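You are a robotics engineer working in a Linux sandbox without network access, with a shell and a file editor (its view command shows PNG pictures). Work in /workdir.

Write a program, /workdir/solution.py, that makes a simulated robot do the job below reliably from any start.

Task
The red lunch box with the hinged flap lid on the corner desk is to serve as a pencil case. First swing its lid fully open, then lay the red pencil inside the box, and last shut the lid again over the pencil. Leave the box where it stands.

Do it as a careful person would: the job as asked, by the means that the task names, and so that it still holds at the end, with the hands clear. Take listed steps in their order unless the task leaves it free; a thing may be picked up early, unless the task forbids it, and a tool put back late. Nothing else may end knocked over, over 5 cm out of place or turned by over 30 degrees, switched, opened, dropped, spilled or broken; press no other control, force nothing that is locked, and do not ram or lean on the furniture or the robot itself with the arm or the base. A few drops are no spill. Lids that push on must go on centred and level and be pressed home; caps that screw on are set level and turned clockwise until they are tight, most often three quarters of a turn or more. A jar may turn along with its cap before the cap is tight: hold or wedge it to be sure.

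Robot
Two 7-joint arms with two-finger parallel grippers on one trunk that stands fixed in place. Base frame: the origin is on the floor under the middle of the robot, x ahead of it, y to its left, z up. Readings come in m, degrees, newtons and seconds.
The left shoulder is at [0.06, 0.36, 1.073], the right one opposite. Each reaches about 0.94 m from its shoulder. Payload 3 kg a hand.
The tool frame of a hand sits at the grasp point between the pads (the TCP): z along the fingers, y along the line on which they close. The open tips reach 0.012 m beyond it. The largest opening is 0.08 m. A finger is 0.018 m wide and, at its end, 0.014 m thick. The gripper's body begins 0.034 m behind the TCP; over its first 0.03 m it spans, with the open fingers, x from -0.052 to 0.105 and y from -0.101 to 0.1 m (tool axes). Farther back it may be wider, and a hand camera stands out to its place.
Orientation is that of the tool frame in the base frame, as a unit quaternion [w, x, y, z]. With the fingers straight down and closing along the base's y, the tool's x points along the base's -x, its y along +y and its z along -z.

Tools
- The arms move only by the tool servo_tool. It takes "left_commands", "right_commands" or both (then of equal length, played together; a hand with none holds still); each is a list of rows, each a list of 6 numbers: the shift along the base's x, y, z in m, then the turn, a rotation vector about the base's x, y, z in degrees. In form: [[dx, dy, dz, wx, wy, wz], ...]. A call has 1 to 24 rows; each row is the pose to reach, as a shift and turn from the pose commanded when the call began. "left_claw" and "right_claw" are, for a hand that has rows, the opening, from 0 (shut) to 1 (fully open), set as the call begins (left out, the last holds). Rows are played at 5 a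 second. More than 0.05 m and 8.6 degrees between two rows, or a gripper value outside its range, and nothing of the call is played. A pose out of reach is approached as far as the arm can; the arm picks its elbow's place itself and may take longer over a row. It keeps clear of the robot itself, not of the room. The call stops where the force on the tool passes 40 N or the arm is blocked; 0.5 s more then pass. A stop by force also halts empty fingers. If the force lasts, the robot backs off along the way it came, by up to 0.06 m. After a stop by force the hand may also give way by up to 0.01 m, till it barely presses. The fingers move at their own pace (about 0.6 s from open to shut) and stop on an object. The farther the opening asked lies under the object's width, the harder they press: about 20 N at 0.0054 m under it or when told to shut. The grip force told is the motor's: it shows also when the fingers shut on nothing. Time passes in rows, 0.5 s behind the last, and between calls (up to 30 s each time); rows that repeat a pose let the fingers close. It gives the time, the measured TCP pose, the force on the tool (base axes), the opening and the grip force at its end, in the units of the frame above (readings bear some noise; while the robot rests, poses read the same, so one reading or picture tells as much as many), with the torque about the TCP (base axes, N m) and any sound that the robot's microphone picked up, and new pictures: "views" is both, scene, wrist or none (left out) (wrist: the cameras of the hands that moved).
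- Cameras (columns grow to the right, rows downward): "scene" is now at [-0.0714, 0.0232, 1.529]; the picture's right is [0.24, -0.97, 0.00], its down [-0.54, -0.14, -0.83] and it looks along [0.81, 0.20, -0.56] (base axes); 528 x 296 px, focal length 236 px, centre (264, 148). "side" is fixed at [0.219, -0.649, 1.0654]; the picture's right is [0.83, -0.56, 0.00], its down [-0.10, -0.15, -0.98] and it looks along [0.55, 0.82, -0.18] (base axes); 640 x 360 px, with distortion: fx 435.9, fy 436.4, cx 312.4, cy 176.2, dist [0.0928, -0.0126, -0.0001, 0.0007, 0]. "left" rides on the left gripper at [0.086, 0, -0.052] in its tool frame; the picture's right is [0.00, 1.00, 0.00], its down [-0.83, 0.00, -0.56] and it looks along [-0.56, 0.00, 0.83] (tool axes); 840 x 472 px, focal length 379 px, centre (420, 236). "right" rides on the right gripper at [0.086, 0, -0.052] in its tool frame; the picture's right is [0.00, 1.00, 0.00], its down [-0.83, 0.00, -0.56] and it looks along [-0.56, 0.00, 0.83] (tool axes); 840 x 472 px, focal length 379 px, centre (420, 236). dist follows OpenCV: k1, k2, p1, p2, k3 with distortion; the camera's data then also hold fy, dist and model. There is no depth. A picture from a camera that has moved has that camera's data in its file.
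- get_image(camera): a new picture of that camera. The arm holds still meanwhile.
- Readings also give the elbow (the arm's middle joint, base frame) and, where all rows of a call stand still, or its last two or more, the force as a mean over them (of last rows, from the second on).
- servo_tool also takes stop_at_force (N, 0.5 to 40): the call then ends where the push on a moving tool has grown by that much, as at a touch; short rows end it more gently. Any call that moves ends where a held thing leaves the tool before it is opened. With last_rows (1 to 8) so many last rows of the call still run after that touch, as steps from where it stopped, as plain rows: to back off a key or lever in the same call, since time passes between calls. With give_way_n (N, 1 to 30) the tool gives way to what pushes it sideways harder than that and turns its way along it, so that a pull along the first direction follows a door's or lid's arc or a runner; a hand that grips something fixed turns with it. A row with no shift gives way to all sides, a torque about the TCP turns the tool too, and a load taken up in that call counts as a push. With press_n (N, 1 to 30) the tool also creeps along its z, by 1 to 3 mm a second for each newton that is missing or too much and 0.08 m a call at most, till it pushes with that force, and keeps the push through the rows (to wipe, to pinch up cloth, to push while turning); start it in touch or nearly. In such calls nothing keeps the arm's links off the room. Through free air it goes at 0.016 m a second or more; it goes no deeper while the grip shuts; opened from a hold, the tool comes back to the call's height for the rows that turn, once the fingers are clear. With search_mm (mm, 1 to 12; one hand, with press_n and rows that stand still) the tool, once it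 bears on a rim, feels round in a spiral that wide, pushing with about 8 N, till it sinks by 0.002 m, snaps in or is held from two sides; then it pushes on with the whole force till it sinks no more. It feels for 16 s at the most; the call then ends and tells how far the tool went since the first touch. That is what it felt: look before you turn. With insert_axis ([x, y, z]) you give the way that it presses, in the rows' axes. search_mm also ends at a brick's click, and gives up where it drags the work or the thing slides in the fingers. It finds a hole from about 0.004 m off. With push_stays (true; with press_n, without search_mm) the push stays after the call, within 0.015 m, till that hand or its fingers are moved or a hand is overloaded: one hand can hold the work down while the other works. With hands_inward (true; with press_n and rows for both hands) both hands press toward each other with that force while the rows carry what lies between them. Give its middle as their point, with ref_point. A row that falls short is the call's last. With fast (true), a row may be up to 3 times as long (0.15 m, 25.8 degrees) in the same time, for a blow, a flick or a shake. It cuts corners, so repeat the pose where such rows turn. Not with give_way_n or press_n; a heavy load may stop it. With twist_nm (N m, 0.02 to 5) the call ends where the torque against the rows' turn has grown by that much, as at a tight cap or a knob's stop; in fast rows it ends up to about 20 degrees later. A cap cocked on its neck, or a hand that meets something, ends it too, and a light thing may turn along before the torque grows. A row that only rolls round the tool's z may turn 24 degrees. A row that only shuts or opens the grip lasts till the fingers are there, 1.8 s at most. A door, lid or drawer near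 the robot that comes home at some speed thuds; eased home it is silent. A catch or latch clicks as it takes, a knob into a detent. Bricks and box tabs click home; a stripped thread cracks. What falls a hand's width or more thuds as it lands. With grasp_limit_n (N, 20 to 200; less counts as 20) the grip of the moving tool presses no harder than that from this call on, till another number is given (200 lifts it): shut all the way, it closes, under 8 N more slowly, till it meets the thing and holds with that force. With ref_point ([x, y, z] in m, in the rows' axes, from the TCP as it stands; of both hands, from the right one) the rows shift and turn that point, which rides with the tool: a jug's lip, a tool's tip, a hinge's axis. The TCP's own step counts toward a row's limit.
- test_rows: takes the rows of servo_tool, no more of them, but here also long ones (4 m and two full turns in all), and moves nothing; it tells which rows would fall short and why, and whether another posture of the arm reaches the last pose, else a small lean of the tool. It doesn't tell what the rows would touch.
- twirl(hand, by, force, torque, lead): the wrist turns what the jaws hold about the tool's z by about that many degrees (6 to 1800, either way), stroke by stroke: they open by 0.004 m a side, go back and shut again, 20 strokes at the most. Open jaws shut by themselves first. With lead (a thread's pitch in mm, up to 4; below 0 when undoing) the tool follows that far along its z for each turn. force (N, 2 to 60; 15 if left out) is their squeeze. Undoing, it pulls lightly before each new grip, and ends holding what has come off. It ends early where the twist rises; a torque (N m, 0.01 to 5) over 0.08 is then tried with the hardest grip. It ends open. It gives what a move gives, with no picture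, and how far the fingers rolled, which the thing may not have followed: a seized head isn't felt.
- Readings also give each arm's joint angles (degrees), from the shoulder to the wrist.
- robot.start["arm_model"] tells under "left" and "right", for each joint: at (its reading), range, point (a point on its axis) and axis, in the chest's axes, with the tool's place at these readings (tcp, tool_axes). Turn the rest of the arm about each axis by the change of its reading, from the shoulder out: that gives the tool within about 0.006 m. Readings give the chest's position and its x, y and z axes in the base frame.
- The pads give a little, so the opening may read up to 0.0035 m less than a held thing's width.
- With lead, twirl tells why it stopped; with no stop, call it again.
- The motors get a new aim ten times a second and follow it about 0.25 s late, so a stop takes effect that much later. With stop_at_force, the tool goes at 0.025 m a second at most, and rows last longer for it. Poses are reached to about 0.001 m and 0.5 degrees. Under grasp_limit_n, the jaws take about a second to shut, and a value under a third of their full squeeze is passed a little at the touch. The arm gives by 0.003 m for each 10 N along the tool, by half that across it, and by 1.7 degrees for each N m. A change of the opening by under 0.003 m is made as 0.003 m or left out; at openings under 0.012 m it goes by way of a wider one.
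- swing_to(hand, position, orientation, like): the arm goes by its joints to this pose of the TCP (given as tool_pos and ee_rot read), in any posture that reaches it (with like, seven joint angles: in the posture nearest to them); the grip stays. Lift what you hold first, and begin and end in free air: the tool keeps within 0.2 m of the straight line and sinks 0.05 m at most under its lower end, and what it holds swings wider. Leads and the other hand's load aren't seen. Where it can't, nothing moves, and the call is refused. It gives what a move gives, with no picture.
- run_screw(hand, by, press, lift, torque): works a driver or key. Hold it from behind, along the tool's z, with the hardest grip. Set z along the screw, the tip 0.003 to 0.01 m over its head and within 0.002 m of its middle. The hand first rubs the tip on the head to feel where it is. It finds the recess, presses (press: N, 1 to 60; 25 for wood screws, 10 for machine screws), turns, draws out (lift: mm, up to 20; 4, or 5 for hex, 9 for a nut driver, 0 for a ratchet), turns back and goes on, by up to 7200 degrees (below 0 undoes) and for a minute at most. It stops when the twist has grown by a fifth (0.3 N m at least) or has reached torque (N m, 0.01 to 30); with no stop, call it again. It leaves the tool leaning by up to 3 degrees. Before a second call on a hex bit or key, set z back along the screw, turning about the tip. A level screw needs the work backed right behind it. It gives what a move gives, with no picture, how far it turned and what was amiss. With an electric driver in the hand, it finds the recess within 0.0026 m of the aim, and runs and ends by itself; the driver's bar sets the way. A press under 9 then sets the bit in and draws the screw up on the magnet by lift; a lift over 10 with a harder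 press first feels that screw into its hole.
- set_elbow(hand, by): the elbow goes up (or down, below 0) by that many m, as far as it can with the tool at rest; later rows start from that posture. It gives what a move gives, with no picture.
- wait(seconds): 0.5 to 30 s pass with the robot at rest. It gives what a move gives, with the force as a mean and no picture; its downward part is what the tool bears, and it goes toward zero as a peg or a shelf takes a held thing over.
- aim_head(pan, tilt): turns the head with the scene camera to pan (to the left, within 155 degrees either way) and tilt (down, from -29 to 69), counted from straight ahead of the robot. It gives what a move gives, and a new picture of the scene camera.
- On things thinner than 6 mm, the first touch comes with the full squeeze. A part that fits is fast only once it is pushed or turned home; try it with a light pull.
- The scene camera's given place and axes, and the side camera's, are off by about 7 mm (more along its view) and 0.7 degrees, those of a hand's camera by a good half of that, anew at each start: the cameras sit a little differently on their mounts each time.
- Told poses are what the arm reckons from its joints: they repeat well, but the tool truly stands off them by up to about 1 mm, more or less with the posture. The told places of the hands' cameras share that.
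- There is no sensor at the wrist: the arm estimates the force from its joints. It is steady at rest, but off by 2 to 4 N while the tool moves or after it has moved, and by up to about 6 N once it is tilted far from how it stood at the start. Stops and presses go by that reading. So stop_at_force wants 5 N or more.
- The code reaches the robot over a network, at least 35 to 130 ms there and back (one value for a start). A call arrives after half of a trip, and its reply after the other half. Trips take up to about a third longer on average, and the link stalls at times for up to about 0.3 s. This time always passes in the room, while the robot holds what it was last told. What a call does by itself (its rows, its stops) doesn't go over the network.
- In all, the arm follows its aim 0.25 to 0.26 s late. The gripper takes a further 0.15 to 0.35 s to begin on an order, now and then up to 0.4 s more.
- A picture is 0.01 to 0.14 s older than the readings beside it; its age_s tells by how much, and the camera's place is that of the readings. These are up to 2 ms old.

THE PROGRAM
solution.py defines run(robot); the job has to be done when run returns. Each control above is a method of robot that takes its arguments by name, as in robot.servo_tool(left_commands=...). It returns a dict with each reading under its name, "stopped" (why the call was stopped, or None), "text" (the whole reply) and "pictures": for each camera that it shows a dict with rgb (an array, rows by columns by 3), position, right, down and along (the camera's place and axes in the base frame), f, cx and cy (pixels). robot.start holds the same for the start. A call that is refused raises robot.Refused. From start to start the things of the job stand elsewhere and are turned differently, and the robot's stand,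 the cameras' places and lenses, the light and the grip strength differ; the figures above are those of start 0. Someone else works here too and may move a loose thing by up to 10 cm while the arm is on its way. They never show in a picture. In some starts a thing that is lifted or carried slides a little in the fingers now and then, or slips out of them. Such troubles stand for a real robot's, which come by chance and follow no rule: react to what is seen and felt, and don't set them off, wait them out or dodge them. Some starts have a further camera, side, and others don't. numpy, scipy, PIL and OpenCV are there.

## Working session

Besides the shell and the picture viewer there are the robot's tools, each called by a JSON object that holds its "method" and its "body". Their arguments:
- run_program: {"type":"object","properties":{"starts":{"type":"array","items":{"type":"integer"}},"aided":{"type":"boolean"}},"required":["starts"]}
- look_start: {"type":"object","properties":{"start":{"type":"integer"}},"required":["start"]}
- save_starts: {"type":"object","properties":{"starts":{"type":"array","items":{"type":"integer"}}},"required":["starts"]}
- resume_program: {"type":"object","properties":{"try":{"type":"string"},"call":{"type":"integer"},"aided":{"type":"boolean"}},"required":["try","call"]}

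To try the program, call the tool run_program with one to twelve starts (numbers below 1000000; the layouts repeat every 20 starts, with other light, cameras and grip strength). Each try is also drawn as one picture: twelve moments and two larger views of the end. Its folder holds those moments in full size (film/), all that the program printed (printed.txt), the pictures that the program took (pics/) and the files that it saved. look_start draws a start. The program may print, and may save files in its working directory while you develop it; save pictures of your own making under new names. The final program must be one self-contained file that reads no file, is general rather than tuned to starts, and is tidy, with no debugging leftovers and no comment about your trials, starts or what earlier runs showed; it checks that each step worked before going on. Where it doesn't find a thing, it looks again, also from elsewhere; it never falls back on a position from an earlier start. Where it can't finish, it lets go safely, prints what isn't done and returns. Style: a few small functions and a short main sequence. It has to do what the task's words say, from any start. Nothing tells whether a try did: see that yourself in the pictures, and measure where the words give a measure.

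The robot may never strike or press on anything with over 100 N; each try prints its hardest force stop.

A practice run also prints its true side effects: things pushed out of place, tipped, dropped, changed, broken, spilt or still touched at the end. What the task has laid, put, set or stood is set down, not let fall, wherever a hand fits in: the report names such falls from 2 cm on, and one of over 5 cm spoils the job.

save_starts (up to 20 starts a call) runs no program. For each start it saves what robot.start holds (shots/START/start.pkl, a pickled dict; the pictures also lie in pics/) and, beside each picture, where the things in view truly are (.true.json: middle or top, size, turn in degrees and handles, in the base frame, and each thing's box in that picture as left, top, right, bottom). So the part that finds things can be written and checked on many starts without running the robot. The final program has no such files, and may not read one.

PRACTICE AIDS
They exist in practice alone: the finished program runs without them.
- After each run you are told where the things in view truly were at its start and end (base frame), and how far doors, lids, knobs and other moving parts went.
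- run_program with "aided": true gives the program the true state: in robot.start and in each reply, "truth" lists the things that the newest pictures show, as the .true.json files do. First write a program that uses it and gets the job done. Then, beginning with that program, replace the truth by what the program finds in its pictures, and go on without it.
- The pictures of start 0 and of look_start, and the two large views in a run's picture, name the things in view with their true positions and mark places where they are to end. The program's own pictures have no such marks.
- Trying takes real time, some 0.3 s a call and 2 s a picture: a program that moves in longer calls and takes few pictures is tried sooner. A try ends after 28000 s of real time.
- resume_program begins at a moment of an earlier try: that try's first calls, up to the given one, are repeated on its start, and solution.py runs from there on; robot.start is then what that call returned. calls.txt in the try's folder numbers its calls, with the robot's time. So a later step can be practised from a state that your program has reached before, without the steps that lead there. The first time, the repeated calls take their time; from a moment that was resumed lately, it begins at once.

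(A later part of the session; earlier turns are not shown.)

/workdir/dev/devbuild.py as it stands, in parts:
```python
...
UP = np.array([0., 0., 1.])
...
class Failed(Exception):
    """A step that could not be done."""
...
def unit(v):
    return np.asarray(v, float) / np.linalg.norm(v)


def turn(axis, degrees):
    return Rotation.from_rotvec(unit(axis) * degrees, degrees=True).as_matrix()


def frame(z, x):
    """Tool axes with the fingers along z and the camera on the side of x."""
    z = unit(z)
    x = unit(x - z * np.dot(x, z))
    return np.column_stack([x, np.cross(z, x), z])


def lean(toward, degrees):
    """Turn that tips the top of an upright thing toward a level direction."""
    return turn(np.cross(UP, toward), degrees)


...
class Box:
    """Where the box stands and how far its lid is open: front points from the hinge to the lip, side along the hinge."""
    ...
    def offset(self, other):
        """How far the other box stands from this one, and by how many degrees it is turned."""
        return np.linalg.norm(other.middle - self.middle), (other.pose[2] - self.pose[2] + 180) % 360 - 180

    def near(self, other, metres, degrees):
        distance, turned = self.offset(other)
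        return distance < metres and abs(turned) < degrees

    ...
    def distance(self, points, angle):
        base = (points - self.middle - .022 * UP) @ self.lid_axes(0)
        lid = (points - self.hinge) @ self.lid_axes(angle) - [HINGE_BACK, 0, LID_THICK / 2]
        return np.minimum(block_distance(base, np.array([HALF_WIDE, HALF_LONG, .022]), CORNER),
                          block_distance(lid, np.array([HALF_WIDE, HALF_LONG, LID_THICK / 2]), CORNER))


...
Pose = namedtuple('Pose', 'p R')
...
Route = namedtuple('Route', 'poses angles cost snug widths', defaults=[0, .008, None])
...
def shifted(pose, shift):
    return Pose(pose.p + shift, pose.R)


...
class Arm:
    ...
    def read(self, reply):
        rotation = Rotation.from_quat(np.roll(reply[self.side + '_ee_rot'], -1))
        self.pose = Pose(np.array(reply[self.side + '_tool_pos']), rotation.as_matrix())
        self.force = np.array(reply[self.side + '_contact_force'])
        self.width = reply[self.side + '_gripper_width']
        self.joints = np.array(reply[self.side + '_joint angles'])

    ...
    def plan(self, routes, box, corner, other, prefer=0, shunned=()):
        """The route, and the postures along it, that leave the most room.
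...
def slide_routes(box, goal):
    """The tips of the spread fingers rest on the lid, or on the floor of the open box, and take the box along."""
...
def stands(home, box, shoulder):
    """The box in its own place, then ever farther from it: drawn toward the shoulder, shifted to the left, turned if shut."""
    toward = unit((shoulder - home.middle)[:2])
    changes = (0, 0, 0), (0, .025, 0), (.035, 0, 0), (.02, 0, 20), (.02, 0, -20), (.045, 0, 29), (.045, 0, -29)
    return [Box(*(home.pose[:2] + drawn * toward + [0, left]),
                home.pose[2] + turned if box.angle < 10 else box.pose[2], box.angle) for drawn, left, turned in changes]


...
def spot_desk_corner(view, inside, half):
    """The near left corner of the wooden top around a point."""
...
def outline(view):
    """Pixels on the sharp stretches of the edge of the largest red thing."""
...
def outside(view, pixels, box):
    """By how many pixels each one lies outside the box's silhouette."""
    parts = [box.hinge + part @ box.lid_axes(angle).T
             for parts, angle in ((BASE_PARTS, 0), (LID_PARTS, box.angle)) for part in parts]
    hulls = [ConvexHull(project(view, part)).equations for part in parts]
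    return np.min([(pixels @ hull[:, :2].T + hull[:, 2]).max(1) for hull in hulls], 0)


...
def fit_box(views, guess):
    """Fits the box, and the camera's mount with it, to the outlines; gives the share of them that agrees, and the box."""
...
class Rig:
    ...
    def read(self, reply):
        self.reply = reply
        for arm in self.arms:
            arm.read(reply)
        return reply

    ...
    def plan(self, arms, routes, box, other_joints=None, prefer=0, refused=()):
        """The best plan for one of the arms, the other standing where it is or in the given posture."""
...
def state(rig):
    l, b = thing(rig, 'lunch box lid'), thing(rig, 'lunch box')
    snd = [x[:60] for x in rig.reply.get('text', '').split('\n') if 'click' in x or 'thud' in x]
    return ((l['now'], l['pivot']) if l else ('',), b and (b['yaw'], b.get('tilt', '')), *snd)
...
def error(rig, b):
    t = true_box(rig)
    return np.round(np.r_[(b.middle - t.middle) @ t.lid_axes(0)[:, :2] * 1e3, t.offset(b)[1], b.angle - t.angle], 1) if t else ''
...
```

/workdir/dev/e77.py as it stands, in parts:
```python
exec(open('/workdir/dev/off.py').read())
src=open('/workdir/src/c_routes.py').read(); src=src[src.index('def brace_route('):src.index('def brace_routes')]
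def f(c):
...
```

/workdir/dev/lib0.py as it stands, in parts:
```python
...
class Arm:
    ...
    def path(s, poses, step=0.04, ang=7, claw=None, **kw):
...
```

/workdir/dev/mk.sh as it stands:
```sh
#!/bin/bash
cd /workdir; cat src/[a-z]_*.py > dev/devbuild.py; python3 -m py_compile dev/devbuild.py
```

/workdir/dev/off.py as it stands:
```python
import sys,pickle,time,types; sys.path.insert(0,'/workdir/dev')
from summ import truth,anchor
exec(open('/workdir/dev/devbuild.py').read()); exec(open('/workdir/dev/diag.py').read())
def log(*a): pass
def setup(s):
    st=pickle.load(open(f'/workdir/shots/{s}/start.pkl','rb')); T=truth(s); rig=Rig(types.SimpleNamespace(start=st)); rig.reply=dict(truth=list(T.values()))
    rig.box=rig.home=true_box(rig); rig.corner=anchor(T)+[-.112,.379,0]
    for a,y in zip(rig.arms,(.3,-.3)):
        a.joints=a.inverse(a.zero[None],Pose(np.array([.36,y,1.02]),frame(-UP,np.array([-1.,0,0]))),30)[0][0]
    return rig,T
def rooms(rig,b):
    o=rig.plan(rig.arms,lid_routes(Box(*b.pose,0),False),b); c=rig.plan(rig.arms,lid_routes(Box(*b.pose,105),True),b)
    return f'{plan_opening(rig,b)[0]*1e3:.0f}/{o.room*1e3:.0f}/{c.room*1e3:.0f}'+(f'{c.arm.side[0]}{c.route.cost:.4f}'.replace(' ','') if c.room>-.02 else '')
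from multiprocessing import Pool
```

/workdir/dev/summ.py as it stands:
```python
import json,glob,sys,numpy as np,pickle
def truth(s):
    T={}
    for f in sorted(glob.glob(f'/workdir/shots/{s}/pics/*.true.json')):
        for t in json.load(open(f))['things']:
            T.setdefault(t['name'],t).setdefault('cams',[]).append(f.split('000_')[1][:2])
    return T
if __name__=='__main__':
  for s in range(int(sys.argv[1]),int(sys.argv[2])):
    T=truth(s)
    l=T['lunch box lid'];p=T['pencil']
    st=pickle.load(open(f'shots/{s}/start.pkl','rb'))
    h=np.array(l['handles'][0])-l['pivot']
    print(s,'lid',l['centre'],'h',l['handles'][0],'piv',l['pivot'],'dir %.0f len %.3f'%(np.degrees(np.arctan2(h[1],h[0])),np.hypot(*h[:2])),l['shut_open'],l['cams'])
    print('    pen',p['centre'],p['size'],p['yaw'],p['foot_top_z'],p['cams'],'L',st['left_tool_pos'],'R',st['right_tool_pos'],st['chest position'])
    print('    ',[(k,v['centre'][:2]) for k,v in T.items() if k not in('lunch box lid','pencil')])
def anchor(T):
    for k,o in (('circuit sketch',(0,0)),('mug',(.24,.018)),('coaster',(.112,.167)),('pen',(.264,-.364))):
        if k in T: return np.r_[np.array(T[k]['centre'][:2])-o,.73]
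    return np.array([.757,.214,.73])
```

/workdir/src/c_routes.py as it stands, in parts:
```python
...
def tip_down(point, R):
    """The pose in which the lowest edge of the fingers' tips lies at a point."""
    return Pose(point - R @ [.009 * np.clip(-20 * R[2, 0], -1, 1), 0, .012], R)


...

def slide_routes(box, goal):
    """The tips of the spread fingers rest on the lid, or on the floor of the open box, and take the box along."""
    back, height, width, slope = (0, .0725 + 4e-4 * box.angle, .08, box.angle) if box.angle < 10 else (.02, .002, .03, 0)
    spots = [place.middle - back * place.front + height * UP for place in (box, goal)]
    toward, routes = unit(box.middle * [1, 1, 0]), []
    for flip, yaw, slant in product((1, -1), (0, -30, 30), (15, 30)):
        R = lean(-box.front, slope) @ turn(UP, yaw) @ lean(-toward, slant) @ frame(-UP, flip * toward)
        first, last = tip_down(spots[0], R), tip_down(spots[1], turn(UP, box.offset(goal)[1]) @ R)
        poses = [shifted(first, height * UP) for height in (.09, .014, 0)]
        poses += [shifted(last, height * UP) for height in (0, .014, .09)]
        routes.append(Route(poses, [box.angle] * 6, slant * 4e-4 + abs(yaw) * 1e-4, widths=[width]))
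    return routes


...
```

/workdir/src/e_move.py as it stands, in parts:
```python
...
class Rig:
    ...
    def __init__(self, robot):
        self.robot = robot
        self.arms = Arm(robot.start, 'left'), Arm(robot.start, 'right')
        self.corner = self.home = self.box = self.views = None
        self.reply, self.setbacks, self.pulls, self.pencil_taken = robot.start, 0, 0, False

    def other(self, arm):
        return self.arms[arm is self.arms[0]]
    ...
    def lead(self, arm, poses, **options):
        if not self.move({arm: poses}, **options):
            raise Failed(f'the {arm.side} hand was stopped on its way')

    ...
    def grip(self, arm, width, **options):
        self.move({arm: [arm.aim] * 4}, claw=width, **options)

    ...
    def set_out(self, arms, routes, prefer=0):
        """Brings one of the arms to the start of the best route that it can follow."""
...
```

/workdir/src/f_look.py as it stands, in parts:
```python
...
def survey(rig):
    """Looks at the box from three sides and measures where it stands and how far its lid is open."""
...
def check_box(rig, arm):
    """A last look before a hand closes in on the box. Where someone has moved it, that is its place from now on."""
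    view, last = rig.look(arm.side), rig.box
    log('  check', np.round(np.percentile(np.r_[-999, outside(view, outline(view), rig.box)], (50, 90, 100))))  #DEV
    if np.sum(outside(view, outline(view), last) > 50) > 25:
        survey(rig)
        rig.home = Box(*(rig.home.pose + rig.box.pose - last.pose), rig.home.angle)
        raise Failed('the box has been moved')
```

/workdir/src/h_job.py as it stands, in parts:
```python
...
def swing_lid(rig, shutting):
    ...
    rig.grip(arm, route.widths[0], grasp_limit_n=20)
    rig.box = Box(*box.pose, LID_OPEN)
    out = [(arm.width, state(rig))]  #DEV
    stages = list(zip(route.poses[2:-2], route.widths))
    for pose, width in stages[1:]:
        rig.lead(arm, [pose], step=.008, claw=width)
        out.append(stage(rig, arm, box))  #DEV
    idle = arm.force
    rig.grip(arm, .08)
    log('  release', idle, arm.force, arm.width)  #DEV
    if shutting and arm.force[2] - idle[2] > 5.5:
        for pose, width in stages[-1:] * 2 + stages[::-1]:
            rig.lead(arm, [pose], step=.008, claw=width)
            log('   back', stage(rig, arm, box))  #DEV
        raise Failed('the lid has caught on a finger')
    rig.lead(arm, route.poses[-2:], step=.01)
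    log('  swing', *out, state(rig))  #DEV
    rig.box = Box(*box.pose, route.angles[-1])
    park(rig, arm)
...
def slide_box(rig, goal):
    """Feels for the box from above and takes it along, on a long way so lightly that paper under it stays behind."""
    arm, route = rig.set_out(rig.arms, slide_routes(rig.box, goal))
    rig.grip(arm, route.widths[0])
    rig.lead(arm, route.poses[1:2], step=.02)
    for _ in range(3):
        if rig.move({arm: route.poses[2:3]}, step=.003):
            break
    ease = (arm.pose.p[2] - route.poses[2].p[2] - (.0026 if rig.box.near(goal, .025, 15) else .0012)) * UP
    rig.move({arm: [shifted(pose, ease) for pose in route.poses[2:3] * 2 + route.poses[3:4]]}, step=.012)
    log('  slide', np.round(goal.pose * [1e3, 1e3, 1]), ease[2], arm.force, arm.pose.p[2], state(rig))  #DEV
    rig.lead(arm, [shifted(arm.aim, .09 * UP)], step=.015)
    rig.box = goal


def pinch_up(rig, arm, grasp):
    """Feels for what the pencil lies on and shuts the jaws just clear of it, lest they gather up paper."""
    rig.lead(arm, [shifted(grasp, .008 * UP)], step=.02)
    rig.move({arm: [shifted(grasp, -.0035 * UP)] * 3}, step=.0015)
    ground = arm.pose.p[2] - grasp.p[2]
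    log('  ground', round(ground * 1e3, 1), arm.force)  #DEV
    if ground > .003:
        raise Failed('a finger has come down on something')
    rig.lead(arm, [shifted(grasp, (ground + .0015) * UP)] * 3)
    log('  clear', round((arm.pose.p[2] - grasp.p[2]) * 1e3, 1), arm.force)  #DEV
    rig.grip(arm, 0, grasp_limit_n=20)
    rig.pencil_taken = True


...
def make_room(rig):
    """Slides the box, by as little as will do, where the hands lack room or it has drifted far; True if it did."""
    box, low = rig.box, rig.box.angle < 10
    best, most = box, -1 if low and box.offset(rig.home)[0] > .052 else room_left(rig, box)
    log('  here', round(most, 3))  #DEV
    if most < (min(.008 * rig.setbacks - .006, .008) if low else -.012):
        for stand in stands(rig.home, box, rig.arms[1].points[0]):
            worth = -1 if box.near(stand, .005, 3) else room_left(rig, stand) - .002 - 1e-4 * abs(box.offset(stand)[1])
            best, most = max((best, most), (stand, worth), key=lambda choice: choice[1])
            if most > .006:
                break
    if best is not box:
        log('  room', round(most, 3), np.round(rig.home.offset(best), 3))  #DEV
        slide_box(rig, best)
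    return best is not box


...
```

```bash
cd /workdir; cat > /tmp/d.py <<'E'
import sys,json,glob; sys.path.insert(0,'/workdir/dev')
exec(open('/workdir/dev/off.py').read())
from PIL import Image
def load(f):
    v=json.load(open(f+'.json')); v={k:np.array(x) if isinstance(x,list) else x for k,x in v.items()}; v['rgb']=np.array(Image.open(f+'.png').convert('RGB')); return v
d='/workdir/runs/133_start77017/pics/'
rig,T=setup(17); print('home',rig.home.pose,'corner',rig.corner)
v=load(d+'005_left'); print('seen corner',spot_desk_corner(v,rig.corner+[.07,-.12,0],.25))
last=rig.home; B=[]
for ns,a in ((('011','015','018'),0),(('034','037','041'),0),(('055','059','062'),0),(('102','106','109'),2.6),(('139','142','145'),105),(('176','179','182'),105),(('199','202','205'),105),(('296','300','303'),105)):
    s,b=fit_box([load(d+n+'_right') for n in ns],Box(*last.pose,a)); last=b; B.append(np.r_[b.pose,b.angle])
    print(ns,round(s,2),np.round(b.pose,3),round(b.angle,1),np.round(rig.home.offset(b),3),rooms(rig,b))
np.save('/tmp/B77.npy',B)
for st in stands(rig.home,rig.home,rig.arms[1].points[0]): print('shut stand',np.round(st.pose,3),rooms(rig,st))
for st in stands(rig.home,last,rig.arms[1].points[0]): print('open stand',np.round(st.pose,3),rooms(rig,st), round(rig.plan(rig.arms,slide_routes(last,st),last).room,3))
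E
python3 /tmp/d.py
```

```text
home [ 0.83754555 -0.0200149  91.17379795] corner [0.595 0.593 0.73 ]
seen corner [0.611 0.587 0.73 ]
('011', '015', '018') 0.95 [ 0.838 -0.022 91.555] -0.3 [0.002 0.381] -12/12/11l0.0273
('034', '037', '041') 0.99 [  0.818  -0.032 105.765] -0.2 [ 0.023 14.591] 13/-14/-55
('055', '059', '062') 0.98 [ 0.808 -0.037 92.299] -0.5 [0.034 1.125] 13/10/17l0.0193
('102', '106', '109') 0.98 [ 0.806 -0.044 92.463] 2.1 [0.039 1.289] 13/10/17l0.0193
('139', '142', '145') 0.94 [ 0.831 -0.058 79.3  ] 104.7 [  0.038 -11.874] -1000/-152/-151
('176', '179', '182') 0.9 [ 0.832 -0.055 79.165] 105.0 [  0.036 -12.008] -1000/-130/-121
('199', '202', '205') 0.9 [ 0.83  -0.062 71.3  ] 104.7 [  0.043 -19.874] -1000/-210/-215
('296', '300', '303') 0.91 [ 0.83  -0.062 71.235] 104.8 [  0.043 -19.939] -1000/-212/-217
shut stand [ 0.838 -0.02  91.174] -9/12/3l0.0193
shut stand [ 0.838  0.005 91.174] 5/10/9l0.0153
shut stand [ 0.805 -0.034 91.174] 13/16/17l0.0153
shut stand [  0.819  -0.028 111.174] 13/-53/-164
shut stand [ 0.819 -0.028 71.174] -1000/-147/-145
shut stand [  0.796  -0.038 120.174] 13/9/15r0.0102
shut stand [ 0.796 -0.038 62.174] -1000/-605/-605
open stand [ 0.838 -0.02  71.235] -1000/-217/-207 -0.025
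open stand [ 0.838  0.005 71.235] -1000/-209/-190 -0.069
open stand [ 0.805 -0.034 71.235] -1000/-106/-129 -0.026
open stand [ 0.819 -0.028 71.235] -1000/-146/-144 -0.026
open stand [ 0.819 -0.028 71.235] -1000/-146/-144 -0.026
open stand [ 0.796 -0.038 71.235] -32/-108/-51 -0.026
open stand [ 0.796 -0.038 71.235] -32/-108/-51 -0.026
```

```bash
cd /workdir; cp -r src dev/old/src_rel5; python3 - <<'E'
import re
def sub(f,a,b):
    s=open(f).read(); assert s.count(a)==1,(f,a); open(f,'w').write(s.replace(a,b))
s=open('src/c_routes.py').read()
i=s.index('def slide_routes')
s=s[:i]+'''def shift_route(box, goal, first, cost):
    """Comes down to a hold on the box, takes it to the goal and rises again."""
    spin = turn(UP, box.offset(goal)[1])
    last = Pose(goal.middle + spin @ (first.p - box.middle), spin @ first.R)
    heights = (.09, .014 if box.angle < 10 else .03, 0)
    poses = [shifted(first, height * UP) for height in heights] + [shifted(last, height * UP) for height in heights[::-1]]
    return Route(poses, [box.angle] * 6, cost)


def slide_routes(box, goal):
    """The tips of the spread fingers rest on the lid."""
    spot, toward, routes = box.middle + (.0725 + 4e-4 * box.angle) * UP, unit(box.middle * [1, 1, 0]), []
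    for flip, yaw, slant in product((1, -1), (0, -30, 30), (15, 30)):
        R = lean(-box.front, box.angle) @ turn(UP, yaw) @ lean(-toward, slant) @ frame(-UP, flip * toward)
        routes.append(shift_route(box, goal, tip_down(spot, R), slant * 4e-4 + abs(yaw) * 1e-4))
    return routes


def tow_routes(box, goal):
    """The jaws pinch a wall of the open box, leaning outward as it does."""
    walls = [(.02 * box.front + .1015 * end, end) for end in (box.side, -box.side)]
    walls += [(.0658 * box.front + .052 * end, box.front) for end in (box.side, -box.side)]
    routes = []
    for (spot, outward), flip, slant in product(walls, (1, -1), (0, -20, 20, -35, 35)):
        R = lean(outward, 6) @ turn(outward, slant) @ frame(-UP, flip * np.cross(UP, outward))
        routes.append(shift_route(box, goal, Pose(box.middle + spot + .039 * UP, R), abs(slant) * 2e-4))
    return routes


def stands(home, angle, shoulder):
    """The box in its own place, then ever farther from it: drawn toward the shoulder, shifted to the left, turned."""
    toward = unit((shoulder - home.middle)[:2])
    changes = (0, 0, 0), (0, .025, 0), (.035, 0, 0), (.02, 0, 20), (.02, 0, -20), (.045, 0, 29), (.045, 0, -29)
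    return [Box(*(home.pose + [*(drawn * toward + [0, left]), turned]), angle) for drawn, left, turned in changes]
'''
open('src/c_routes.py','w').write(s)
f='src/h_job.py'
sub(f,"    rig.grip(arm, route.widths[0])\n    rig.lead(arm, route.poses[1:2], step=.02)\n    for _ in range(3):","    rig.grip(arm, .08)\n    rig.lead(arm, route.poses[1:2], step=.02)\n    for _ in range(3):")
sub(f,'''def pinch_up(''','''def tow_box(rig, goal):
    arm, route = rig.set_out(rig.arms, tow_routes(rig.box, goal))
    rig.grip(arm, .035)
    rig.lead(arm, route.poses[1:3], step=.008)
    rig.grip(arm, 0, grasp_limit_n=20)
    log('  tow', np.round(goal.pose * [1e3, 1e3, 1]), arm.width, arm.force, rig.reply[arm.side + '_finger_force'], state(rig))  #DEV
    rig.lead(arm, route.poses[3:4], step=.005)
    log('   towed', arm.width, arm.force, state(rig), error(rig, goal))  #DEV
    rig.box = goal
    rig.grip(arm, .035)
    rig.lead(arm, route.poses[4:], step=.015)


def pinch_up(''')
sub(f,"stands(rig.home, box, rig.arms[1].points[0])","stands(rig.home, box.angle, rig.arms[1].points[0])")
sub(f,"        slide_box(rig, best)\n","        (slide_box if low else tow_box)(rig, best)\n")
f='src/f_look.py'
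sub(f,'''    if np.sum(outside(view, outline(view), last) > 50) > 25:
        survey(rig)
''','''    slack = rig.slack * max(1, .1 / last.distance(view['position'], last.angle))
    if np.sum(outside(view, outline(view), last) > slack) > 25:
        survey(rig)
        if last.near(rig.box, .004, 2):
            rig.slack *= 2
            raise Failed('the box seemed to have been moved')
''')
sub('src/e_move.py',"robot.start, 0, 0, False\n","robot.start, 0, 0, False\n        self.slack = 50    # pixels by which the box may lie off its place in a hand's picture\n")
E
bash dev/mk.sh; cat > /tmp/e.py <<'E'
exec(open('/workdir/dev/off.py').read())
def job(s):
    rig,T=setup(s); h=rig.home; out=[]
    for dx,dy,dh in ((0,0,0),(.02,-.02,-15),(.02,.02,15)):
        b=Box(*(h.pose+[dx,dy,dh]),105); g=stands(h,105,rig.arms[1].points[0])[2]
        rs=tow_routes(b,g); p=rig.plan(rig.arms,rs,b); out.append(f'{p.room*1e3:.0f}{p.arm.side[0]}{[r is p.route for r in rs].index(True)}')
    return s,np.round(h.pose,2),out
with Pool(8) as P:
    for r in P.map(job,range(20)): print(*r)
E
python3 /tmp/e.py; cat dev/build.sh
```

```text
0 [  0.75  -0.15 -86.97] ['30r25', '30r25', '30r10']
1 [  0.87  -0.1  -95.65] ['30r35', '30r35', '30r10']
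2 [   0.75   -0.11 -105.61] ['30r35', '30l10', '30r35']
3 [ 0.77 -0.05 30.68] ['29l21', '3l5', '29l5']
4 [   0.79   -0.19 -166.65] ['30r10', '30r20', '30r10']
5 [ 0.66  0.05 90.29] ['30l20', '30l20', '30l20']
6 [  0.64  -0.11 165.51] ['30l10', '30l10', '30l10']
7 [ 0.72 -0.09 83.33] ['30l20', '30l20', '30l20']
8 [  0.81  -0.14 147.12] ['30r5', '30r20', '30r5']
9 [  0.7   -0.04 136.18] ['30l5', '30l5', '30l10']
10 [ 0.76 -0.2  44.8 ] ['30l5', '21r5', '30l5']
11 [  0.68  -0.12 -83.64] ['30r35', '30r35', '30r35']
12 [   0.55   -0.21 -114.86] ['30r5', '29r5', '30r5']
13 [   0.77   -0.16 -100.43] ['30r35', '30r35', '30r35']
14 [ 0.71 -0.05 60.51] ['30l20', '30l7', '30l20']
15 [ 0.71 -0.14 19.27] ['30r30', '27r35', '25l5']
16 [  0.72   0.04 115.42] ['30l20', '30l20', '30l5']
17 [ 0.84 -0.02 91.17] ['30l20', '30l5', '30l20']
18 [ 0.75 -0.21 62.78] ['30l5', '25r20', '30r20']
19 [  0.7   -0.11 178.63] ['30l10', '30l10', '30l10']
#!/bin/bash
cd /workdir; cat src/[a-z]_*.py > solution.py; python3 -m py_compile solution.py
```

```bash
cd /workdir; bash dev/build.sh; cat >> solution.py <<'E'
_carry = carry_pencil
def carry_pencil(rig):
    _carry(rig)
    if not getattr(rig, 'tested', 0):
        rig.tested = 1
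        was = rig.box
        tow_box(rig, Box(*(was.pose + [.015, -.015, -15]), was.angle)); survey(rig)
        tow_box(rig, was)
E
open('x') 2>/dev/null; echo ok
```

```text
bash: syntax error near unexpected token `'x''
bash: `open('x') 2>/dev/null; echo ok'
```

```bash
cd /workdir; bash dev/build.sh; cat >> solution.py <<'E'
_carry = carry_pencil
def carry_pencil(rig):
    _carry(rig)
    if not getattr(rig, 'tested', 0):
        rig.tested = 1
        was = rig.box
        tow_box(rig, Box(*(was.pose + [.015, -.015, -15]), was.angle)); survey(rig)
        tow_box(rig, was)
E
python3 -m py_compile solution.py; tail -12 solution.py
```

```text
    DATA.append(dict(cam=cam, view=v, truth=r.get('truth'), box=np.r_[rig.box.pose, rig.box.angle])); pickle.dump(DATA, open('data.pkl', 'wb'))
np.set_printoptions(suppress=True, linewidth=200)
def pen(rig):
    p = thing(rig, 'pencil'); return p and (p['centre'], p['yaw'], p.get('tilt'))
_carry = carry_pencil
def carry_pencil(rig):
    _carry(rig)
    if not getattr(rig, 'tested', 0):
        rig.tested = 1
        was = rig.box
        tow_box(rig, Box(*(was.pose + [.015, -.015, -15]), was.angle)); survey(rig)
        tow_box(rig, was)
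```

{"method": "run_program", "body": {"starts": [77017,70010,71011,75015], "aided": true}}

```text
start 77017: the program ran to its end; ended at 480 s after 250 calls; force stops 0; side effects: none; picture: runs/134_start77017/film.png
truly, at the start (base frame, m): lunch box lid middle [0.837, -0.017, 0.797], turned to -0.0 degrees (shut 0.0, open 105.0); pencil middle [0.678, 0.291, 0.734], turned 18.0 degrees; circuit sketch middle [0.707, 0.214, 0.73], its own corners [[0.599, 0.232, 0.73], [0.681, 0.108, 0.73], [0.814, 0.196, 0.73], [0.733, 0.32, 0.73]], 100% lying open
truly, at the end (base frame, m): lunch box lid middle [0.838, -0.027, 0.797], turned to -0.0 degrees (shut 0.0, open 105.0); pencil middle [0.841, -0.001, 0.738], turned 0.0 degrees
truly, parts that move: lunch box lid turns from 0 (shut) to 105 (open) degrees: -0 at the start, -0 to 105 on the way, -0 at the end; office chair seat turns from 0 (shut) to 360 (open) degrees: -0 at the start, -0 to -0 on the way, -0 at the end; silver first monitor turns from 0 (shut) to 25 (open) degrees: 0 at the start, 0 to 0 on the way, 0 at the end

start 70010: the program ran to its end; ended at 375 s after 207 calls; force stops 1, the hardest at 40 N; side effects: none; picture: runs/134_start70010/film.png
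truly, at the start (base frame, m): lunch box lid middle [0.765, -0.197, 0.797], turned to -0.0 degrees (shut 0.0, open 105.0); pencil middle [0.764, 0.098, 0.734], turned -139.0 degrees; circuit sketch middle [0.707, 0.114, 0.73], its own corners [[0.599, 0.132, 0.73], [0.681, 0.008, 0.73], [0.814, 0.096, 0.73], [0.733, 0.22, 0.73]], 100% lying open; mug cover middle [0.965, 0.129, 0.834], turned 0.0 degrees; memory card box middle [0.819, 0.281, 0.741], turned 20.0 degrees; silver first monitor middle [1.075, 0.339, 1.245], turned to 0.0 degrees (shut 0.0, open 25.0)
truly, at the end (base frame, m): lunch box lid middle [0.761, -0.201, 0.797], turned to -0.0 degrees (shut 0.0, open 105.0); pencil middle [0.768, -0.198, 0.738], turned 107.0 degrees; lunch box top [0.759, -0.203, 0.734], turned 137.0 degrees
truly, parts that move: lunch box lid turns from 0 (shut) to 105 (open) degrees: -0 at the start, -0 to 105 on the way, -0 at the end; silver first monitor turns from 0 (shut) to 25 (open) degrees: 0 at the start, 0 to 0 on the way, 0 at the end; office chair seat turns from 0 (shut) to 360 (open) degrees: -0 at the start, -0 to -0 on the way, -0 at the end

start 71011: the program ran to its end; ended at 329 s after 190 calls; force stops 1, the hardest at 40 N; side effects: none; picture: runs/134_start71011/film.png
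truly, at the start (base frame, m): lunch box lid middle [0.677, -0.123, 0.797], turned to -0.0 degrees (shut 0.0, open 105.0); pencil middle [0.76, 0.134, 0.734], turned 123.0 degrees; lunch box middle [0.677, -0.12, 0.752], turned 6.0 degrees; circuit sketch middle [0.657, 0.114, 0.73], its own corners [[0.549, 0.132, 0.73], [0.631, 0.008, 0.73], [0.764, 0.096, 0.73], [0.683, 0.22, 0.73]], 100% lying open; timing sketch middle [0.712, -0.118, 0.73], its own corners [[0.691, -0.271, 0.73], [0.841, -0.202, 0.73], [0.732, 0.034, 0.73], [0.583, -0.035, 0.731]], 100% lying open; fleece wrap middle [0.82, -0.511, 0.79], its own corners [[1.117, -0.591, 0.765], [0.635, -0.237, 0.658], [0.739, -0.497, 0.42], [1.018, -0.633, 0.594]], 17% lying open; memory card box middle [0.769, 0.281, 0.741], turned 20.0 degrees
truly, at the end (base frame, m): lunch box lid middle [0.674, -0.126, 0.797], turned to -0.0 degrees (shut 0.0, open 105.0); pencil middle [0.673, -0.15, 0.738], turned -175.0 degrees; circuit sketch middle [0.657, 0.114, 0.73], its own corners [[0.549, 0.132, 0.73], [0.63, 0.009, 0.73], [0.764, 0.096, 0.73], [0.683, 0.22, 0.73]], 100% lying open; lunch box middle [0.674, -0.123, 0.752], turned 5.0 degrees
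truly, parts that move: lunch box lid turns from 0 (shut) to 105 (open) degrees: -0 at the start, -0 to 105 on the way, -0 at the end; office chair seat turns from 0 (shut) to 360 (open) degrees: -0 at the start, -0 to -0 on the way, -0 at the end; silver first monitor turns from 0 (shut) to 25 (open) degrees: 0 at the start, 0 to 0 on the way, 0 at the end
Once more: no hand finds a way there.

start 75015: the program ran to its end; ended at 491 s after 268 calls; force stops 5, the hardest at 40 N; side effects: none; picture: runs/134_start75015/film.png
truly, at the start (base frame, m): lunch box lid middle [0.709, -0.141, 0.797], turned to -0.0 degrees (shut 0.0, open 105.0); pencil middle [0.654, 0.193, 0.734], turned -94.0 degrees; lunch box middle [0.706, -0.142, 0.752], turned 109.0 degrees; circuit sketch middle [0.657, 0.114, 0.73], its own corners [[0.549, 0.132, 0.73], [0.631, 0.008, 0.73], [0.764, 0.096, 0.73], [0.683, 0.22, 0.73]], 100% lying open; timing sketch middle [0.712, -0.118, 0.73], its own corners [[0.691, -0.271, 0.73], [0.841, -0.202, 0.73], [0.732, 0.034, 0.73], [0.583, -0.034, 0.731]], 100% lying open
truly, at the end (base frame, m): lunch box lid middle [0.706, -0.141, 0.797], turned to -0.0 degrees (shut 0.0, open 105.0); pencil middle [0.73, -0.129, 0.738], turned 111.0 degrees; circuit sketch middle [0.657, 0.114, 0.73], its own corners [[0.549, 0.132, 0.73], [0.631, 0.009, 0.73], [0.764, 0.097, 0.73], [0.683, 0.22, 0.73]], 100% lying open
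truly, parts that move: lunch box lid turns from 0 (shut) to 105 (open) degrees: -0 at the start, -0 to 105 on the way, -0 at the end; office chair seat turns from 0 (shut) to 360 (open) degrees: -0 at the start, -0 to -0 on the way, -0 at the end; silver first monitor turns from 0 (shut) to 25 (open) degrees: 0 at the start, 0 to 0 on the way, 0 at the end
```

```bash
cd /workdir; for s in 77017 70010 71011 75015; do echo == $s; grep -v 'plan\|off\|hold\|ground\|clear' runs/134_start$s/log.txt | cut -c1-260; done
```

```text
== 77017
corner [0.606 0.613 0.73 ] [0.61026465 0.58695447 0.73      ]
  survey [0.96 0.86] [838.5 -21.3  91.6  -0.3] [-1.3 -0.9  0.4 -0.3]
  opening [(-11, 'l'), (-13, 'l')]
  here -0.008
  opening [(5, 'l'), (3, 'l'), (-7, 'l')]
  opening [(13, 'l'), (11, 'l'), (5, 'l')]
  room 0.008 [0.035 0.   ]
  slide [806. -35.  92.] 0.0012256735824550458 [1.9 0.4 3.3] 0.8195 ((-0.0, [0.813, -0.103, 0.775]), (-176.0, 0))
  survey [0.98] [809.8 -33.5  94.2  -0.6] [-1.4 -0.7  0.2 -0.6]
  opening [(11, 'l'), (11, 'l'), (5, 'l')]
  here 0.01
  opening [(11, 'l'), (11, 'l'), (5, 'l')]
  check [ 1.  7. 14.]
   seat [ 0.2 -0.1  1.1] [ 0.  -0.7  0.1] 0.059 ((-0.0, [0.814, -0.106, 0.777]), (-175.0, 1))
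    1,-1/-0/1/-0.0 9,1/3/1/-0.0 18,7/5/1/0.0 26,12/9/1/0.1 27,13/14/3/0.1 26,15/16/4/0.2 26,16/4/13/5.2 0.0619 ((5.2, [0.823, -0.097, 0.775]), (-172.0, 0))
  survey [0.95] [807.9 -41.7  94.9   2.3] [-1.6 -1.4  0.4 -0.3]
  here 0.01
  check [ 2.  7. 10.]
  release [ 0.4 -0.1  1.6] [ 0.9 -1.6  1.1] 0.0797
  swing (0.0502, ((2.6, [0.812, -0.111, 0.775]), (-175.0, 0))) 46/12/-3,1 46/22/-9,-3 46/31/-13,-2 42/41/-18,-2 39/52/-18,-3 36/64/-18,-3 36/79/-18,-3 32/90/-18,-3 29/105/-16,-26 ((105.0, [0.827, -0.126, 0.775]), (174.0, 0))
  survey [0.11 0.93 0.93] [836.2 -56.7  84.  104.5] [-1.1 -1.4  0.3 -0.5]
  pencil [0.673 0.292 0.734] [ 3. -0.  0.] ([0.678, 0.291, 0.734], 18.0, 0)
  down 0.0067 [ 0.5 -0.1  1.3] ([0.841, -0.029, 0.738], -6.0, 1) ((105.0, [0.827, -0.126, 0.775]), (174.0, 0))
  tow [851. -72.  69.] 0.0029 [ 0.7 -0.8  2.5] 19.0 ((105.0, [0.831, -0.126, 0.775]), (174.0, 0))
   towed 0.0029 [1.2 0.7 3.7] ((105.0, [0.829, -0.137, 0.775]), (160.0, 0)) [-2.1  2.  -0.6 -0.5]
  survey [0.11 0.93 0.93] [855.4 -71.4  69.2 105. ] [-1.2 -1.3  0.4  0. ]
  tow [836. -57.  84.] 0.0029 [0.7 0.5 1.5] 19.0 ((105.0, [0.831, -0.138, 0.775]), (159.0, 0))
   towed 0.0029 [ 0.8 -0.6  1.4] ((105.0, [0.83, -0.127, 0.775]), (174.0, 0)) [-0.5  1.6  0.3 -0.5]
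  survey [0.4  0.93 0.93] [838.5 -58.3  84.  104.5] [-1.8 -0.9  0.3 -0.5]
  here -0.193
  room 0.009 [0. 0.]
  tow [838. -21.  92.] 0.0029 [-0.2 -1.4  1.5] 21.8 ((105.0, [0.832, -0.128, 0.775]), (174.0, 0))
   towed 0.0029 [ 0.  -0.2  0.8] ((105.0, [0.842, -0.091, 0.775]), (-179.0, '')) [-1.2  2.2  0.5 -0.5]
  survey [0.4  0.93 0.93] [840.8 -21.9  91.1 104.7] [-1.9 -1.1 -0.1 -0.3]
  here 0.011
  check [1. 4. 6.]
  release [ 1.2 -0.3  1.7] [0.8 0.  1.7] 0.0799
  swing (0.0322, ((105.0, [0.84, -0.097, 0.775]), (-179.0, 0))) 32/95/-3,3 35/84/-3,2 38/73/-3,2 38/58/-3,2 41/46/-3,2 44/35/-3,2 44/23/-5,2 48/12/-6,3 50/3/-6,3 ((2.6, [0.84, -0.099, 0.775]), (-178.0, 0))
  survey [1.  1.  0.5] [839.  -30.2  92.1   2.2] [-2.2 -1.   0.4 -0.4]
  survey [0.98] [838.8 -30.1  91.9   2.3] [-2.1 -0.9  0.3 -0.3]
  press 0.0 [-2.  -1.6 14.4] 0.823 ((1.8, [0.841, -0.101, 0.775]), (-179.0, ''))
  press 0.003 [-1.5 -0.8 13.2] 0.8196 ((-0.0, [0.841, -0.101, 0.775]), (-179.0, ''), 'heard: click')
  survey [0.99] [839.6 -31.4  92.   -0.2] [-1.4 -1.6  0.4 -0.2]
== 70010
corner [0.604 0.491 0.73 ] [0.61196384 0.49698473 0.73      ]
  survey [0.96 0.89] [ 763.5 -198.9   44.5   -0.7] [ 0.2 -0.  -0.3 -0.7]
  opening [(11, 'r'), (10, 'r')]
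  here 0.001
  opening [(11, 'r'), (10, 'r')]
  check [14. 16. 17.]
   seat [ 0.7 -0.6 -0.1] [-0.4 -0.2 -0.2] 0.0585 ((-0.0, [0.71, -0.251, 0.776]), (135.0, 1))
   !! stopped in row 3 (left hand): the force on the tool passed its limit at 40 N (the readings are from after the stop); the commanded pose is now the measured one []
    3,-1/0/-0/-0.0 9,2/2/1/0.0 17,7/4/1/0.0 26,11/8/3/0.1 29,11/9/2/0.1 30,14/12/3/0.1 28,17/14/4/0.1 0.0601 ((2.9, [0.717, -0.261, 0.775]), (138.0, 1))
  survey [0.97] [ 760.1 -200.6   47.2    2.2] [ 0.8 -0.6 -0.1 -0.4]
  here 0.006
  check [12. 13. 13.]
  release [ 0.1  0.1 -0.4] [ 0.7 -0.1 -1.1] 0.08
  swing (0.0698, ((2.6, [0.711, -0.253, 0.775]), (137.0, 0))) 70/14/-1,0 70/25/-1,1 70/36/-1,0 70/48/-1,0 70/58/-1,1 70/70/-1,1 70/81/-2,0 70/92/-3,0 70/103/-2,1 ((105.0, [0.71, -0.254, 0.775]), (137.0, 0))
  survey [0.09 0.93 0.93] [ 758.9 -201.7   47.1  104.8] [ 0.6 -0.6 -0.3 -0.2]
  pencil [0.765 0.098 0.734] [-2. -4.  0.] ([0.764, 0.098, 0.734], -139.0, 0)
  down 0.0062 [-0.9  1.1  0.6] ([0.768, -0.198, 0.738], 108.0, 31) ((105.0, [0.71, -0.254, 0.775]), (137.0, ''))
  tow [ 774. -217.   32.] 0.0031 [0.5 0.8 1.6] 25.4 ((105.0, [0.71, -0.255, 0.775]), (137.0, ''))
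   towed 0.0031 [-0.4  2.3  1.5] ((105.0, [0.712, -0.255, 0.774]), (122.0, '')) [ 1.8 -0.2  0.1 -0.2]
  survey [0.17 0.89 0.89] [ 772.9 -216.6   33.   104.9] [ 0.2 -0.1  0.2 -0.1]
  tow [ 759. -202.   47.] 0.0031 [-0.1  1.7  1.4] 22.7 ((105.0, [0.712, -0.256, 0.774]), (123.0, ''))
   towed 0.0031 [0.7 0.8 1.6] ((105.0, [0.709, -0.254, 0.775]), (137.0, '')) [ 1.3 -0.8  0.1 -0.2]
  survey [0.16 0.93 0.93] [ 758.2 -202.1   46.8  104.7] [ 0.5 -0.6 -0.2 -0.3]
  here 0.009
  check [55. 55. 84.]
  release [0.3 0.6 0.3] [ 0.5  0.9 -0.4] 0.08
  swing (0.0698, ((105.0, [0.709, -0.254, 0.775]), (137.0, ''))) 70/94/0,0 70/83/2,-0 70/72/2,0 70/60/0,-1 70/48/0,-0 70/37/1,-1 70/25/1,1 70/14/1,0 70/3/1,0 ((2.6, [0.71, -0.253, 0.775]), (137.0, ''))
  survey [0.97 0.97 0.48] [ 759.2 -201.7   46.8    1.9] [ 0.1 -0.9 -0.1 -0.7]
  survey [0.98] [ 759.2 -201.5   46.7    2.2] [ 0.2 -0.7 -0.1 -0.4]
  press 0.0 [-0.4 -3.7 11.2] 0.8224 ((2.1, [0.711, -0.255, 0.775]), (137.0, ''))
  press 0.003 [-1.5 -3.4 11.6] 0.8177 ((-0.0, [0.711, -0.256, 0.775]), (137.0, ''), 'heard: click')
  survey [0.97] [ 759.2 -203.3   46.6   -0.6] [ 0.4 -0.6 -0.2 -0.6]
== 71011
corner [0.536 0.494 0.73 ] [0.54771906 0.48358332 0.73      ]
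  survey [0.89 0.97] [ 676.3 -119.4  276.3    0.2] [-0.3 -0.5 -0.1  0.2]
  opening [(13, 'r'), (11, 'r'), (9, 'r')]
  here 0.003
  opening [(13, 'r'), (11, 'r'), (9, 'r')]
  check [-4.  1.  2.]
   seat [0.  0.2 0.9] [ 0.2 -0.6 -0.1] 0.0588 ((-0.0, [0.67, -0.045, 0.776]), (5.0, 1))
    2,-1/1/1/-0.0 9,-0/1/1/0.0 18,7/2/1/0.1 27,13/8/2/0.1 25,12/2/10/4.5 0.0596 ((4.5, [0.671, -0.049, 0.775]), (3.0, 0))
  survey [0.97] [ 671.5 -115.9  275.9    2.9] [-0.8 -0.5  0.1  0.3]
  here 0.001
  check [-2.  6.  7.]
  release [-0.1 -1.3 -1.1] [-0.7 -1.1  0.4] 0.0798
  swing (0.0697, ((2.6, [0.665, -0.046, 0.775]), (6.0, 0))) 70/14/1,1 70/25/1,-0 70/37/1,0 70/48/1,1 70/60/2,1 70/72/4,0 70/84/6,1 70/96/6,0 70/104/-1,-0 ((105.0, [0.664, -0.044, 0.775]), (6.0, 0))
  survey [0.11 0.92 0.92] [ 670.9 -114.3  276.   104.6] [-0.4 -0.2  0.2 -0.4]
  pencil [0.752 0.134 0.734] [ 4. -8.  0.] ([0.76, 0.134, 0.734], 123.0, 0)
  down 0.0071 [-0.6 -0.3  2.1] ([0.669, -0.143, 0.738], -174.0, 0) ((105.0, [0.664, -0.05, 0.775]), (6.0, ''))
   refused it found no way there; nothing moved [-119.2  -72.2  115.6   39.9   59.    88.4   31.1] [  21.   65.   45.   65.  -67.   68. -100.] [ 83.  -60.4 -50.2 160.  -44.1  74.  -23. ]
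   refused it found no way there; nothing moved [-119.2  -72.2  115.6   39.9   59.    88.4   31.1] [ 25.  62.  38.  65. -60.  64.  78.] [ 83.  -60.4 -50.2 160.  -44.1  74.  -23. ]
   refused it found no way there; nothing moved [-119.2  -72.2  115.6   39.9   59.    88.4   31.1] [ 27.  58.  34.  74. -76.  59.  92.] [ 83.  -60.4 -50.2 160.  -44.1  74.  -23. ]
   refused it found no way there; nothing moved [-119.2  -72.2  115.6   39.9   59.    88.4   31.1] [ 43.  52.   8.  75. -54.  48.  87.] [ 83.  -60.4 -50.2 160.  -44.1  74.  -23. ]
   refused it found no way there; nothing moved [-119.2  -72.2  115.6   39.9   59.    88.4   31.1] [ 22.  61.  42.  74. -83.  63. -87.] [ 83.  -60.4 -50.2 160.  -44.1  74.  -23. ]
   refused it found no way there; nothing moved [-119.2  -72.2  115.6   39.9   59.    88.4   31.1] [ 39.  53.  14.  75. -59.  50. -91.] [ 83.  -60.4 -50.2 160.  -44.1  74.  -23. ]
   refused it found no way there; nothing moved [-119.2  -72.2  115.6   39.9   59.    88.4   31.1] [  11.   54.   46.   86.  -50.   57. -193.] [ 83.  -60.4 -50.2 160.  -44.1  74.  -23. ]
   refused it found no way there; nothing moved [-119.2  -72.2  115.6   39.9   59.    88.4   31.1] [ 65.  41. -23.  99.  47.  29. 106.] [ 83.  -60.4 -50.2 160.  -44.1  74.  -23. ]
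FAILED no hand finds a way there
   !! None ['left hand out of reach, approached as far as the arm can: row 8 (row 8: the arm is stretched; short by 0.009 m and 0.0 degrees)']
  survey [0.23 0.92 0.92] [ 670.7 -120.7  275.7  104.7] [ 0.  -0.4  0.  -0.3]
  here 0.008
  check [10. 11. 13.]
  release [-0.2 -1.5 -0.6] [ 0.4 -1.6 -0.3] 0.0796
  swing (0.0697, ((105.0, [0.664, -0.05, 0.775]), (6.0, 0))) 70/95/3,-1 70/83/3,0 70/72/2,-1 70/60/-0,-0 70/48/-0,-1 70/37/-0,-1 70/25/-1,-0 70/14/-0,-0 70/3/-1,0 ((2.6, [0.664, -0.049, 0.775]), (6.0, 0))
  survey [0.95 0.95 0.51] [ 670.2 -119.8  275.6    2.8] [ 0.  -0.8 -0.1  0.2]
  survey [0.98] [ 670.1 -119.9  275.6    3. ] [ 0.1 -0.9 -0.   0.4]
   refused it found no way there; nothing moved [-45.4 -67.7  53.2 160.4  48.7  80.   60.2] [-110.  -71.  124.   59.   52.   62.   10.] [ 83.2 -60.2 -50.4 159.9 -44.1  74.1 -22.9]
  press 0.0 [-1.   3.4 11.2] 0.8223 ((1.9, [0.665, -0.049, 0.775]), (6.0, 0))
  press 0.003 [-0.9  4.4 13.6] 0.822 ((1.8, [0.665, -0.049, 0.775]), (6.0, 0))
   !! stopped in row 4 (left hand): the force on the tool passed its limit at 40 N (the readings are from after the stop); the commanded pose is now the measured one []
  press 0.006 [-1.3  1.5  1.1] 0.8186 ((-0.0, [0.668, -0.049, 0.775]), (5.0, 0), 'heard: click')
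  survey [0.99] [ 673.4 -122.9  274.8    0.4] [ 0.1 -0.4  0.1  0.4]
== 75015
corner [0.546 0.469 0.73 ] [0.55403759 0.48740095 0.73      ]
  survey [0.84 0.91] [ 706.2 -142.1  378.8   -0.1] [ 0.  -0.5 -0.5 -0.1]
  here -0.239
  opening [(13, 'r'), (11, 'r'), (11, 'r')]
  room 0.012 [ 0.02 20.  ]
   !! stopped in row 5 (left hand): the force on the tool passed its limit at 40 N (the readings are from after the stop); the commanded pose is now the measured one []
   !! stopped in row 1 (left hand): the force on the tool passed its limit at 40 N (the readings are from after the stop); the commanded pose is now the measured one []
   !! stopped in row 2 (left hand): the force on the tool passed its limit at 40 N (the readings are from after the stop); the commanded pose is now the measured one []
   !! stopped in row 4 (left hand): the force on the tool passed its limit at 40 N (the readings are from after the stop); the commanded pose is now the measured one []
  slide [ 687. -148.  399.] 0.001747764322422608 [0.4 0.  2.3] 0.8195 ((-0.0, [0.649, -0.167, 0.775]), (108.0, 0))
  survey [0.89] [ 716.5 -144.7  378.3   -0.3] [ 0.1 -0.2 -0.2 -0.3]
  here -0.711
  opening [(13, 'r'), (11, 'r'), (11, 'r')]
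  room 0.012 [ 0.02 20.  ]
  slide [ 687. -148.  399.] 0.0012023294702506527 [0.1 0.5 2.8] 0.8186 ((-0.0, [0.637, -0.187, 0.775]), (124.0, 0))
  survey [0.91] [ 695.7 -146.8  394.1   -0.4] [ 0.1 -0.3 -0.5 -0.4]
  opening [(13, 'r'), (11, 'r'), (11, 'r')]
  here 0.009
  opening [(13, 'r'), (11, 'r'), (11, 'r')]
  check [-9. 10. 19.]
   seat [ 0.6 -0.1  0. ] [-0.6 -0.1  0.1] 0.059 ((-0.0, [0.635, -0.19, 0.776]), (125.0, 1))
    2,2/-0/0/-0.0 9,4/2/1/0.0 18,6/6/1/0.0 27,11/9/1/0.1 30,17/13/2/0.1 25,13/1/11/4.7 0.0607 ((4.7, [0.638, -0.192, 0.775]), (126.0, 0))
  survey [0.93] [ 689.5 -146.5  396.1    2.2] [ 0.5  0.2 -0.1 -0.4]
  here 0.016
  check [19. 20. 21.]
  release [ 0.5  1.  -4.1] [-0.4  0.6 -2.5] 0.0799
  swing (0.0697, ((2.6, [0.632, -0.189, 0.775]), (126.0, 0))) 70/14/-1,-0 70/25/-1,-0 70/36/-1,-0 70/48/0,-1 70/59/0,0 70/71/-1,-0 70/82/-1,-0 70/93/-1,-0 70/105/0,-1 ((105.0, [0.632, -0.189, 0.775]), (126.0, 0))
  survey [0.24 0.93 0.93] [ 690.1 -147.3  396.   105. ] [ 0.5 -0.5 -0.   0. ]
  pencil [0.657 0.199 0.734] [-7. -4.  0.] ([0.654, 0.193, 0.734], -94.0, 0)
  down 0.007 [-0.1 -0.3  2.3] ([0.712, -0.129, 0.738], 126.0, 1) ((105.0, [0.632, -0.189, 0.775]), (126.0, ''))
  tow [ 705. -162.  381.] 0.0031 [0.  0.6 1.6] 21.1 ((105.0, [0.634, -0.19, 0.775]), (126.0, ''))
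   towed 0.0031 [-0.6  0.3  1.9] ((105.0, [0.639, -0.189, 0.775]), (111.0, '')) [ 0.2  1.  -0.1  0. ]
  survey [0.16 0.94 0.94] [ 705.4 -163.1  380.8  104.6] [ 0.3  0.2 -0.4 -0.4]
  tow [ 690. -147.  396.] 0.0029 [-1.1 -1.6  2.5] 21.6 ((105.0, [0.638, -0.188, 0.775]), (111.0, ''))
   towed 0.0029 [-1.5 -1.5 -0.2] ((105.0, [0.631, -0.189, 0.774]), (126.0, '')) [ 1.3 -1.1 -0.   0. ]
  survey [0.24 0.93 0.93] [ 688.7 -147.4  395.9  105.1] [ 0.1 -0.4 -0.2  0.1]
  here 0.018
  check [37. 42. 43.]
  release [-1.1 -2.9  0.8] [-1.2 -2.6  0.1] 0.0796
  swing (0.0697, ((105.0, [0.631, -0.189, 0.775]), (126.0, 0))) 70/95/2,0 70/84/3,-1 70/71/2,-1 70/59/-2,-0 70/48/-1,-1 70/37/-1,-0 70/26/-1,-1 70/14/-1,-0 70/3/-0,0 ((2.6, [0.631, -0.19, 0.775]), (126.0, 0))
  survey [0.91 0.91 0.44] [ 688.9 -148.1  395.5    2. ] [ 0.5 -0.1 -0.4 -0.6]
  survey [0.92] [ 688.7 -147.7  395.7    2.4] [ 0.5  0.3 -0.3 -0.2]
  press 0.0 [-1.9 -3.2 13.2] 0.8218 ((1.8, [0.63, -0.192, 0.775]), (126.0, 0))
  press 0.003 [-2.1 -2.  12.7] 0.8182 ((-0.0, [0.63, -0.193, 0.775]), (126.0, 0), 'heard: click')
  survey [0.93] [ 687.6 -148.9  395.5   -0.2] [-0.3 -0.1 -0.1 -0.2]
   !! stopped in row 5 (left hand): the force on the tool passed its limit at 40 N (the readings are from after the stop); the commanded pose is now the measured one []
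  slide [ 706. -142.  379.] 0.0017906641250267986 [-2.2 -1.1  3.4] 0.819 ((-0.0, [0.637, -0.167, 0.775]), (111.0, 0))
  survey [0.89] [ 703.2 -141.9  380.9   -0.2] [ 0.2  0.3 -0.4 -0.2]
```

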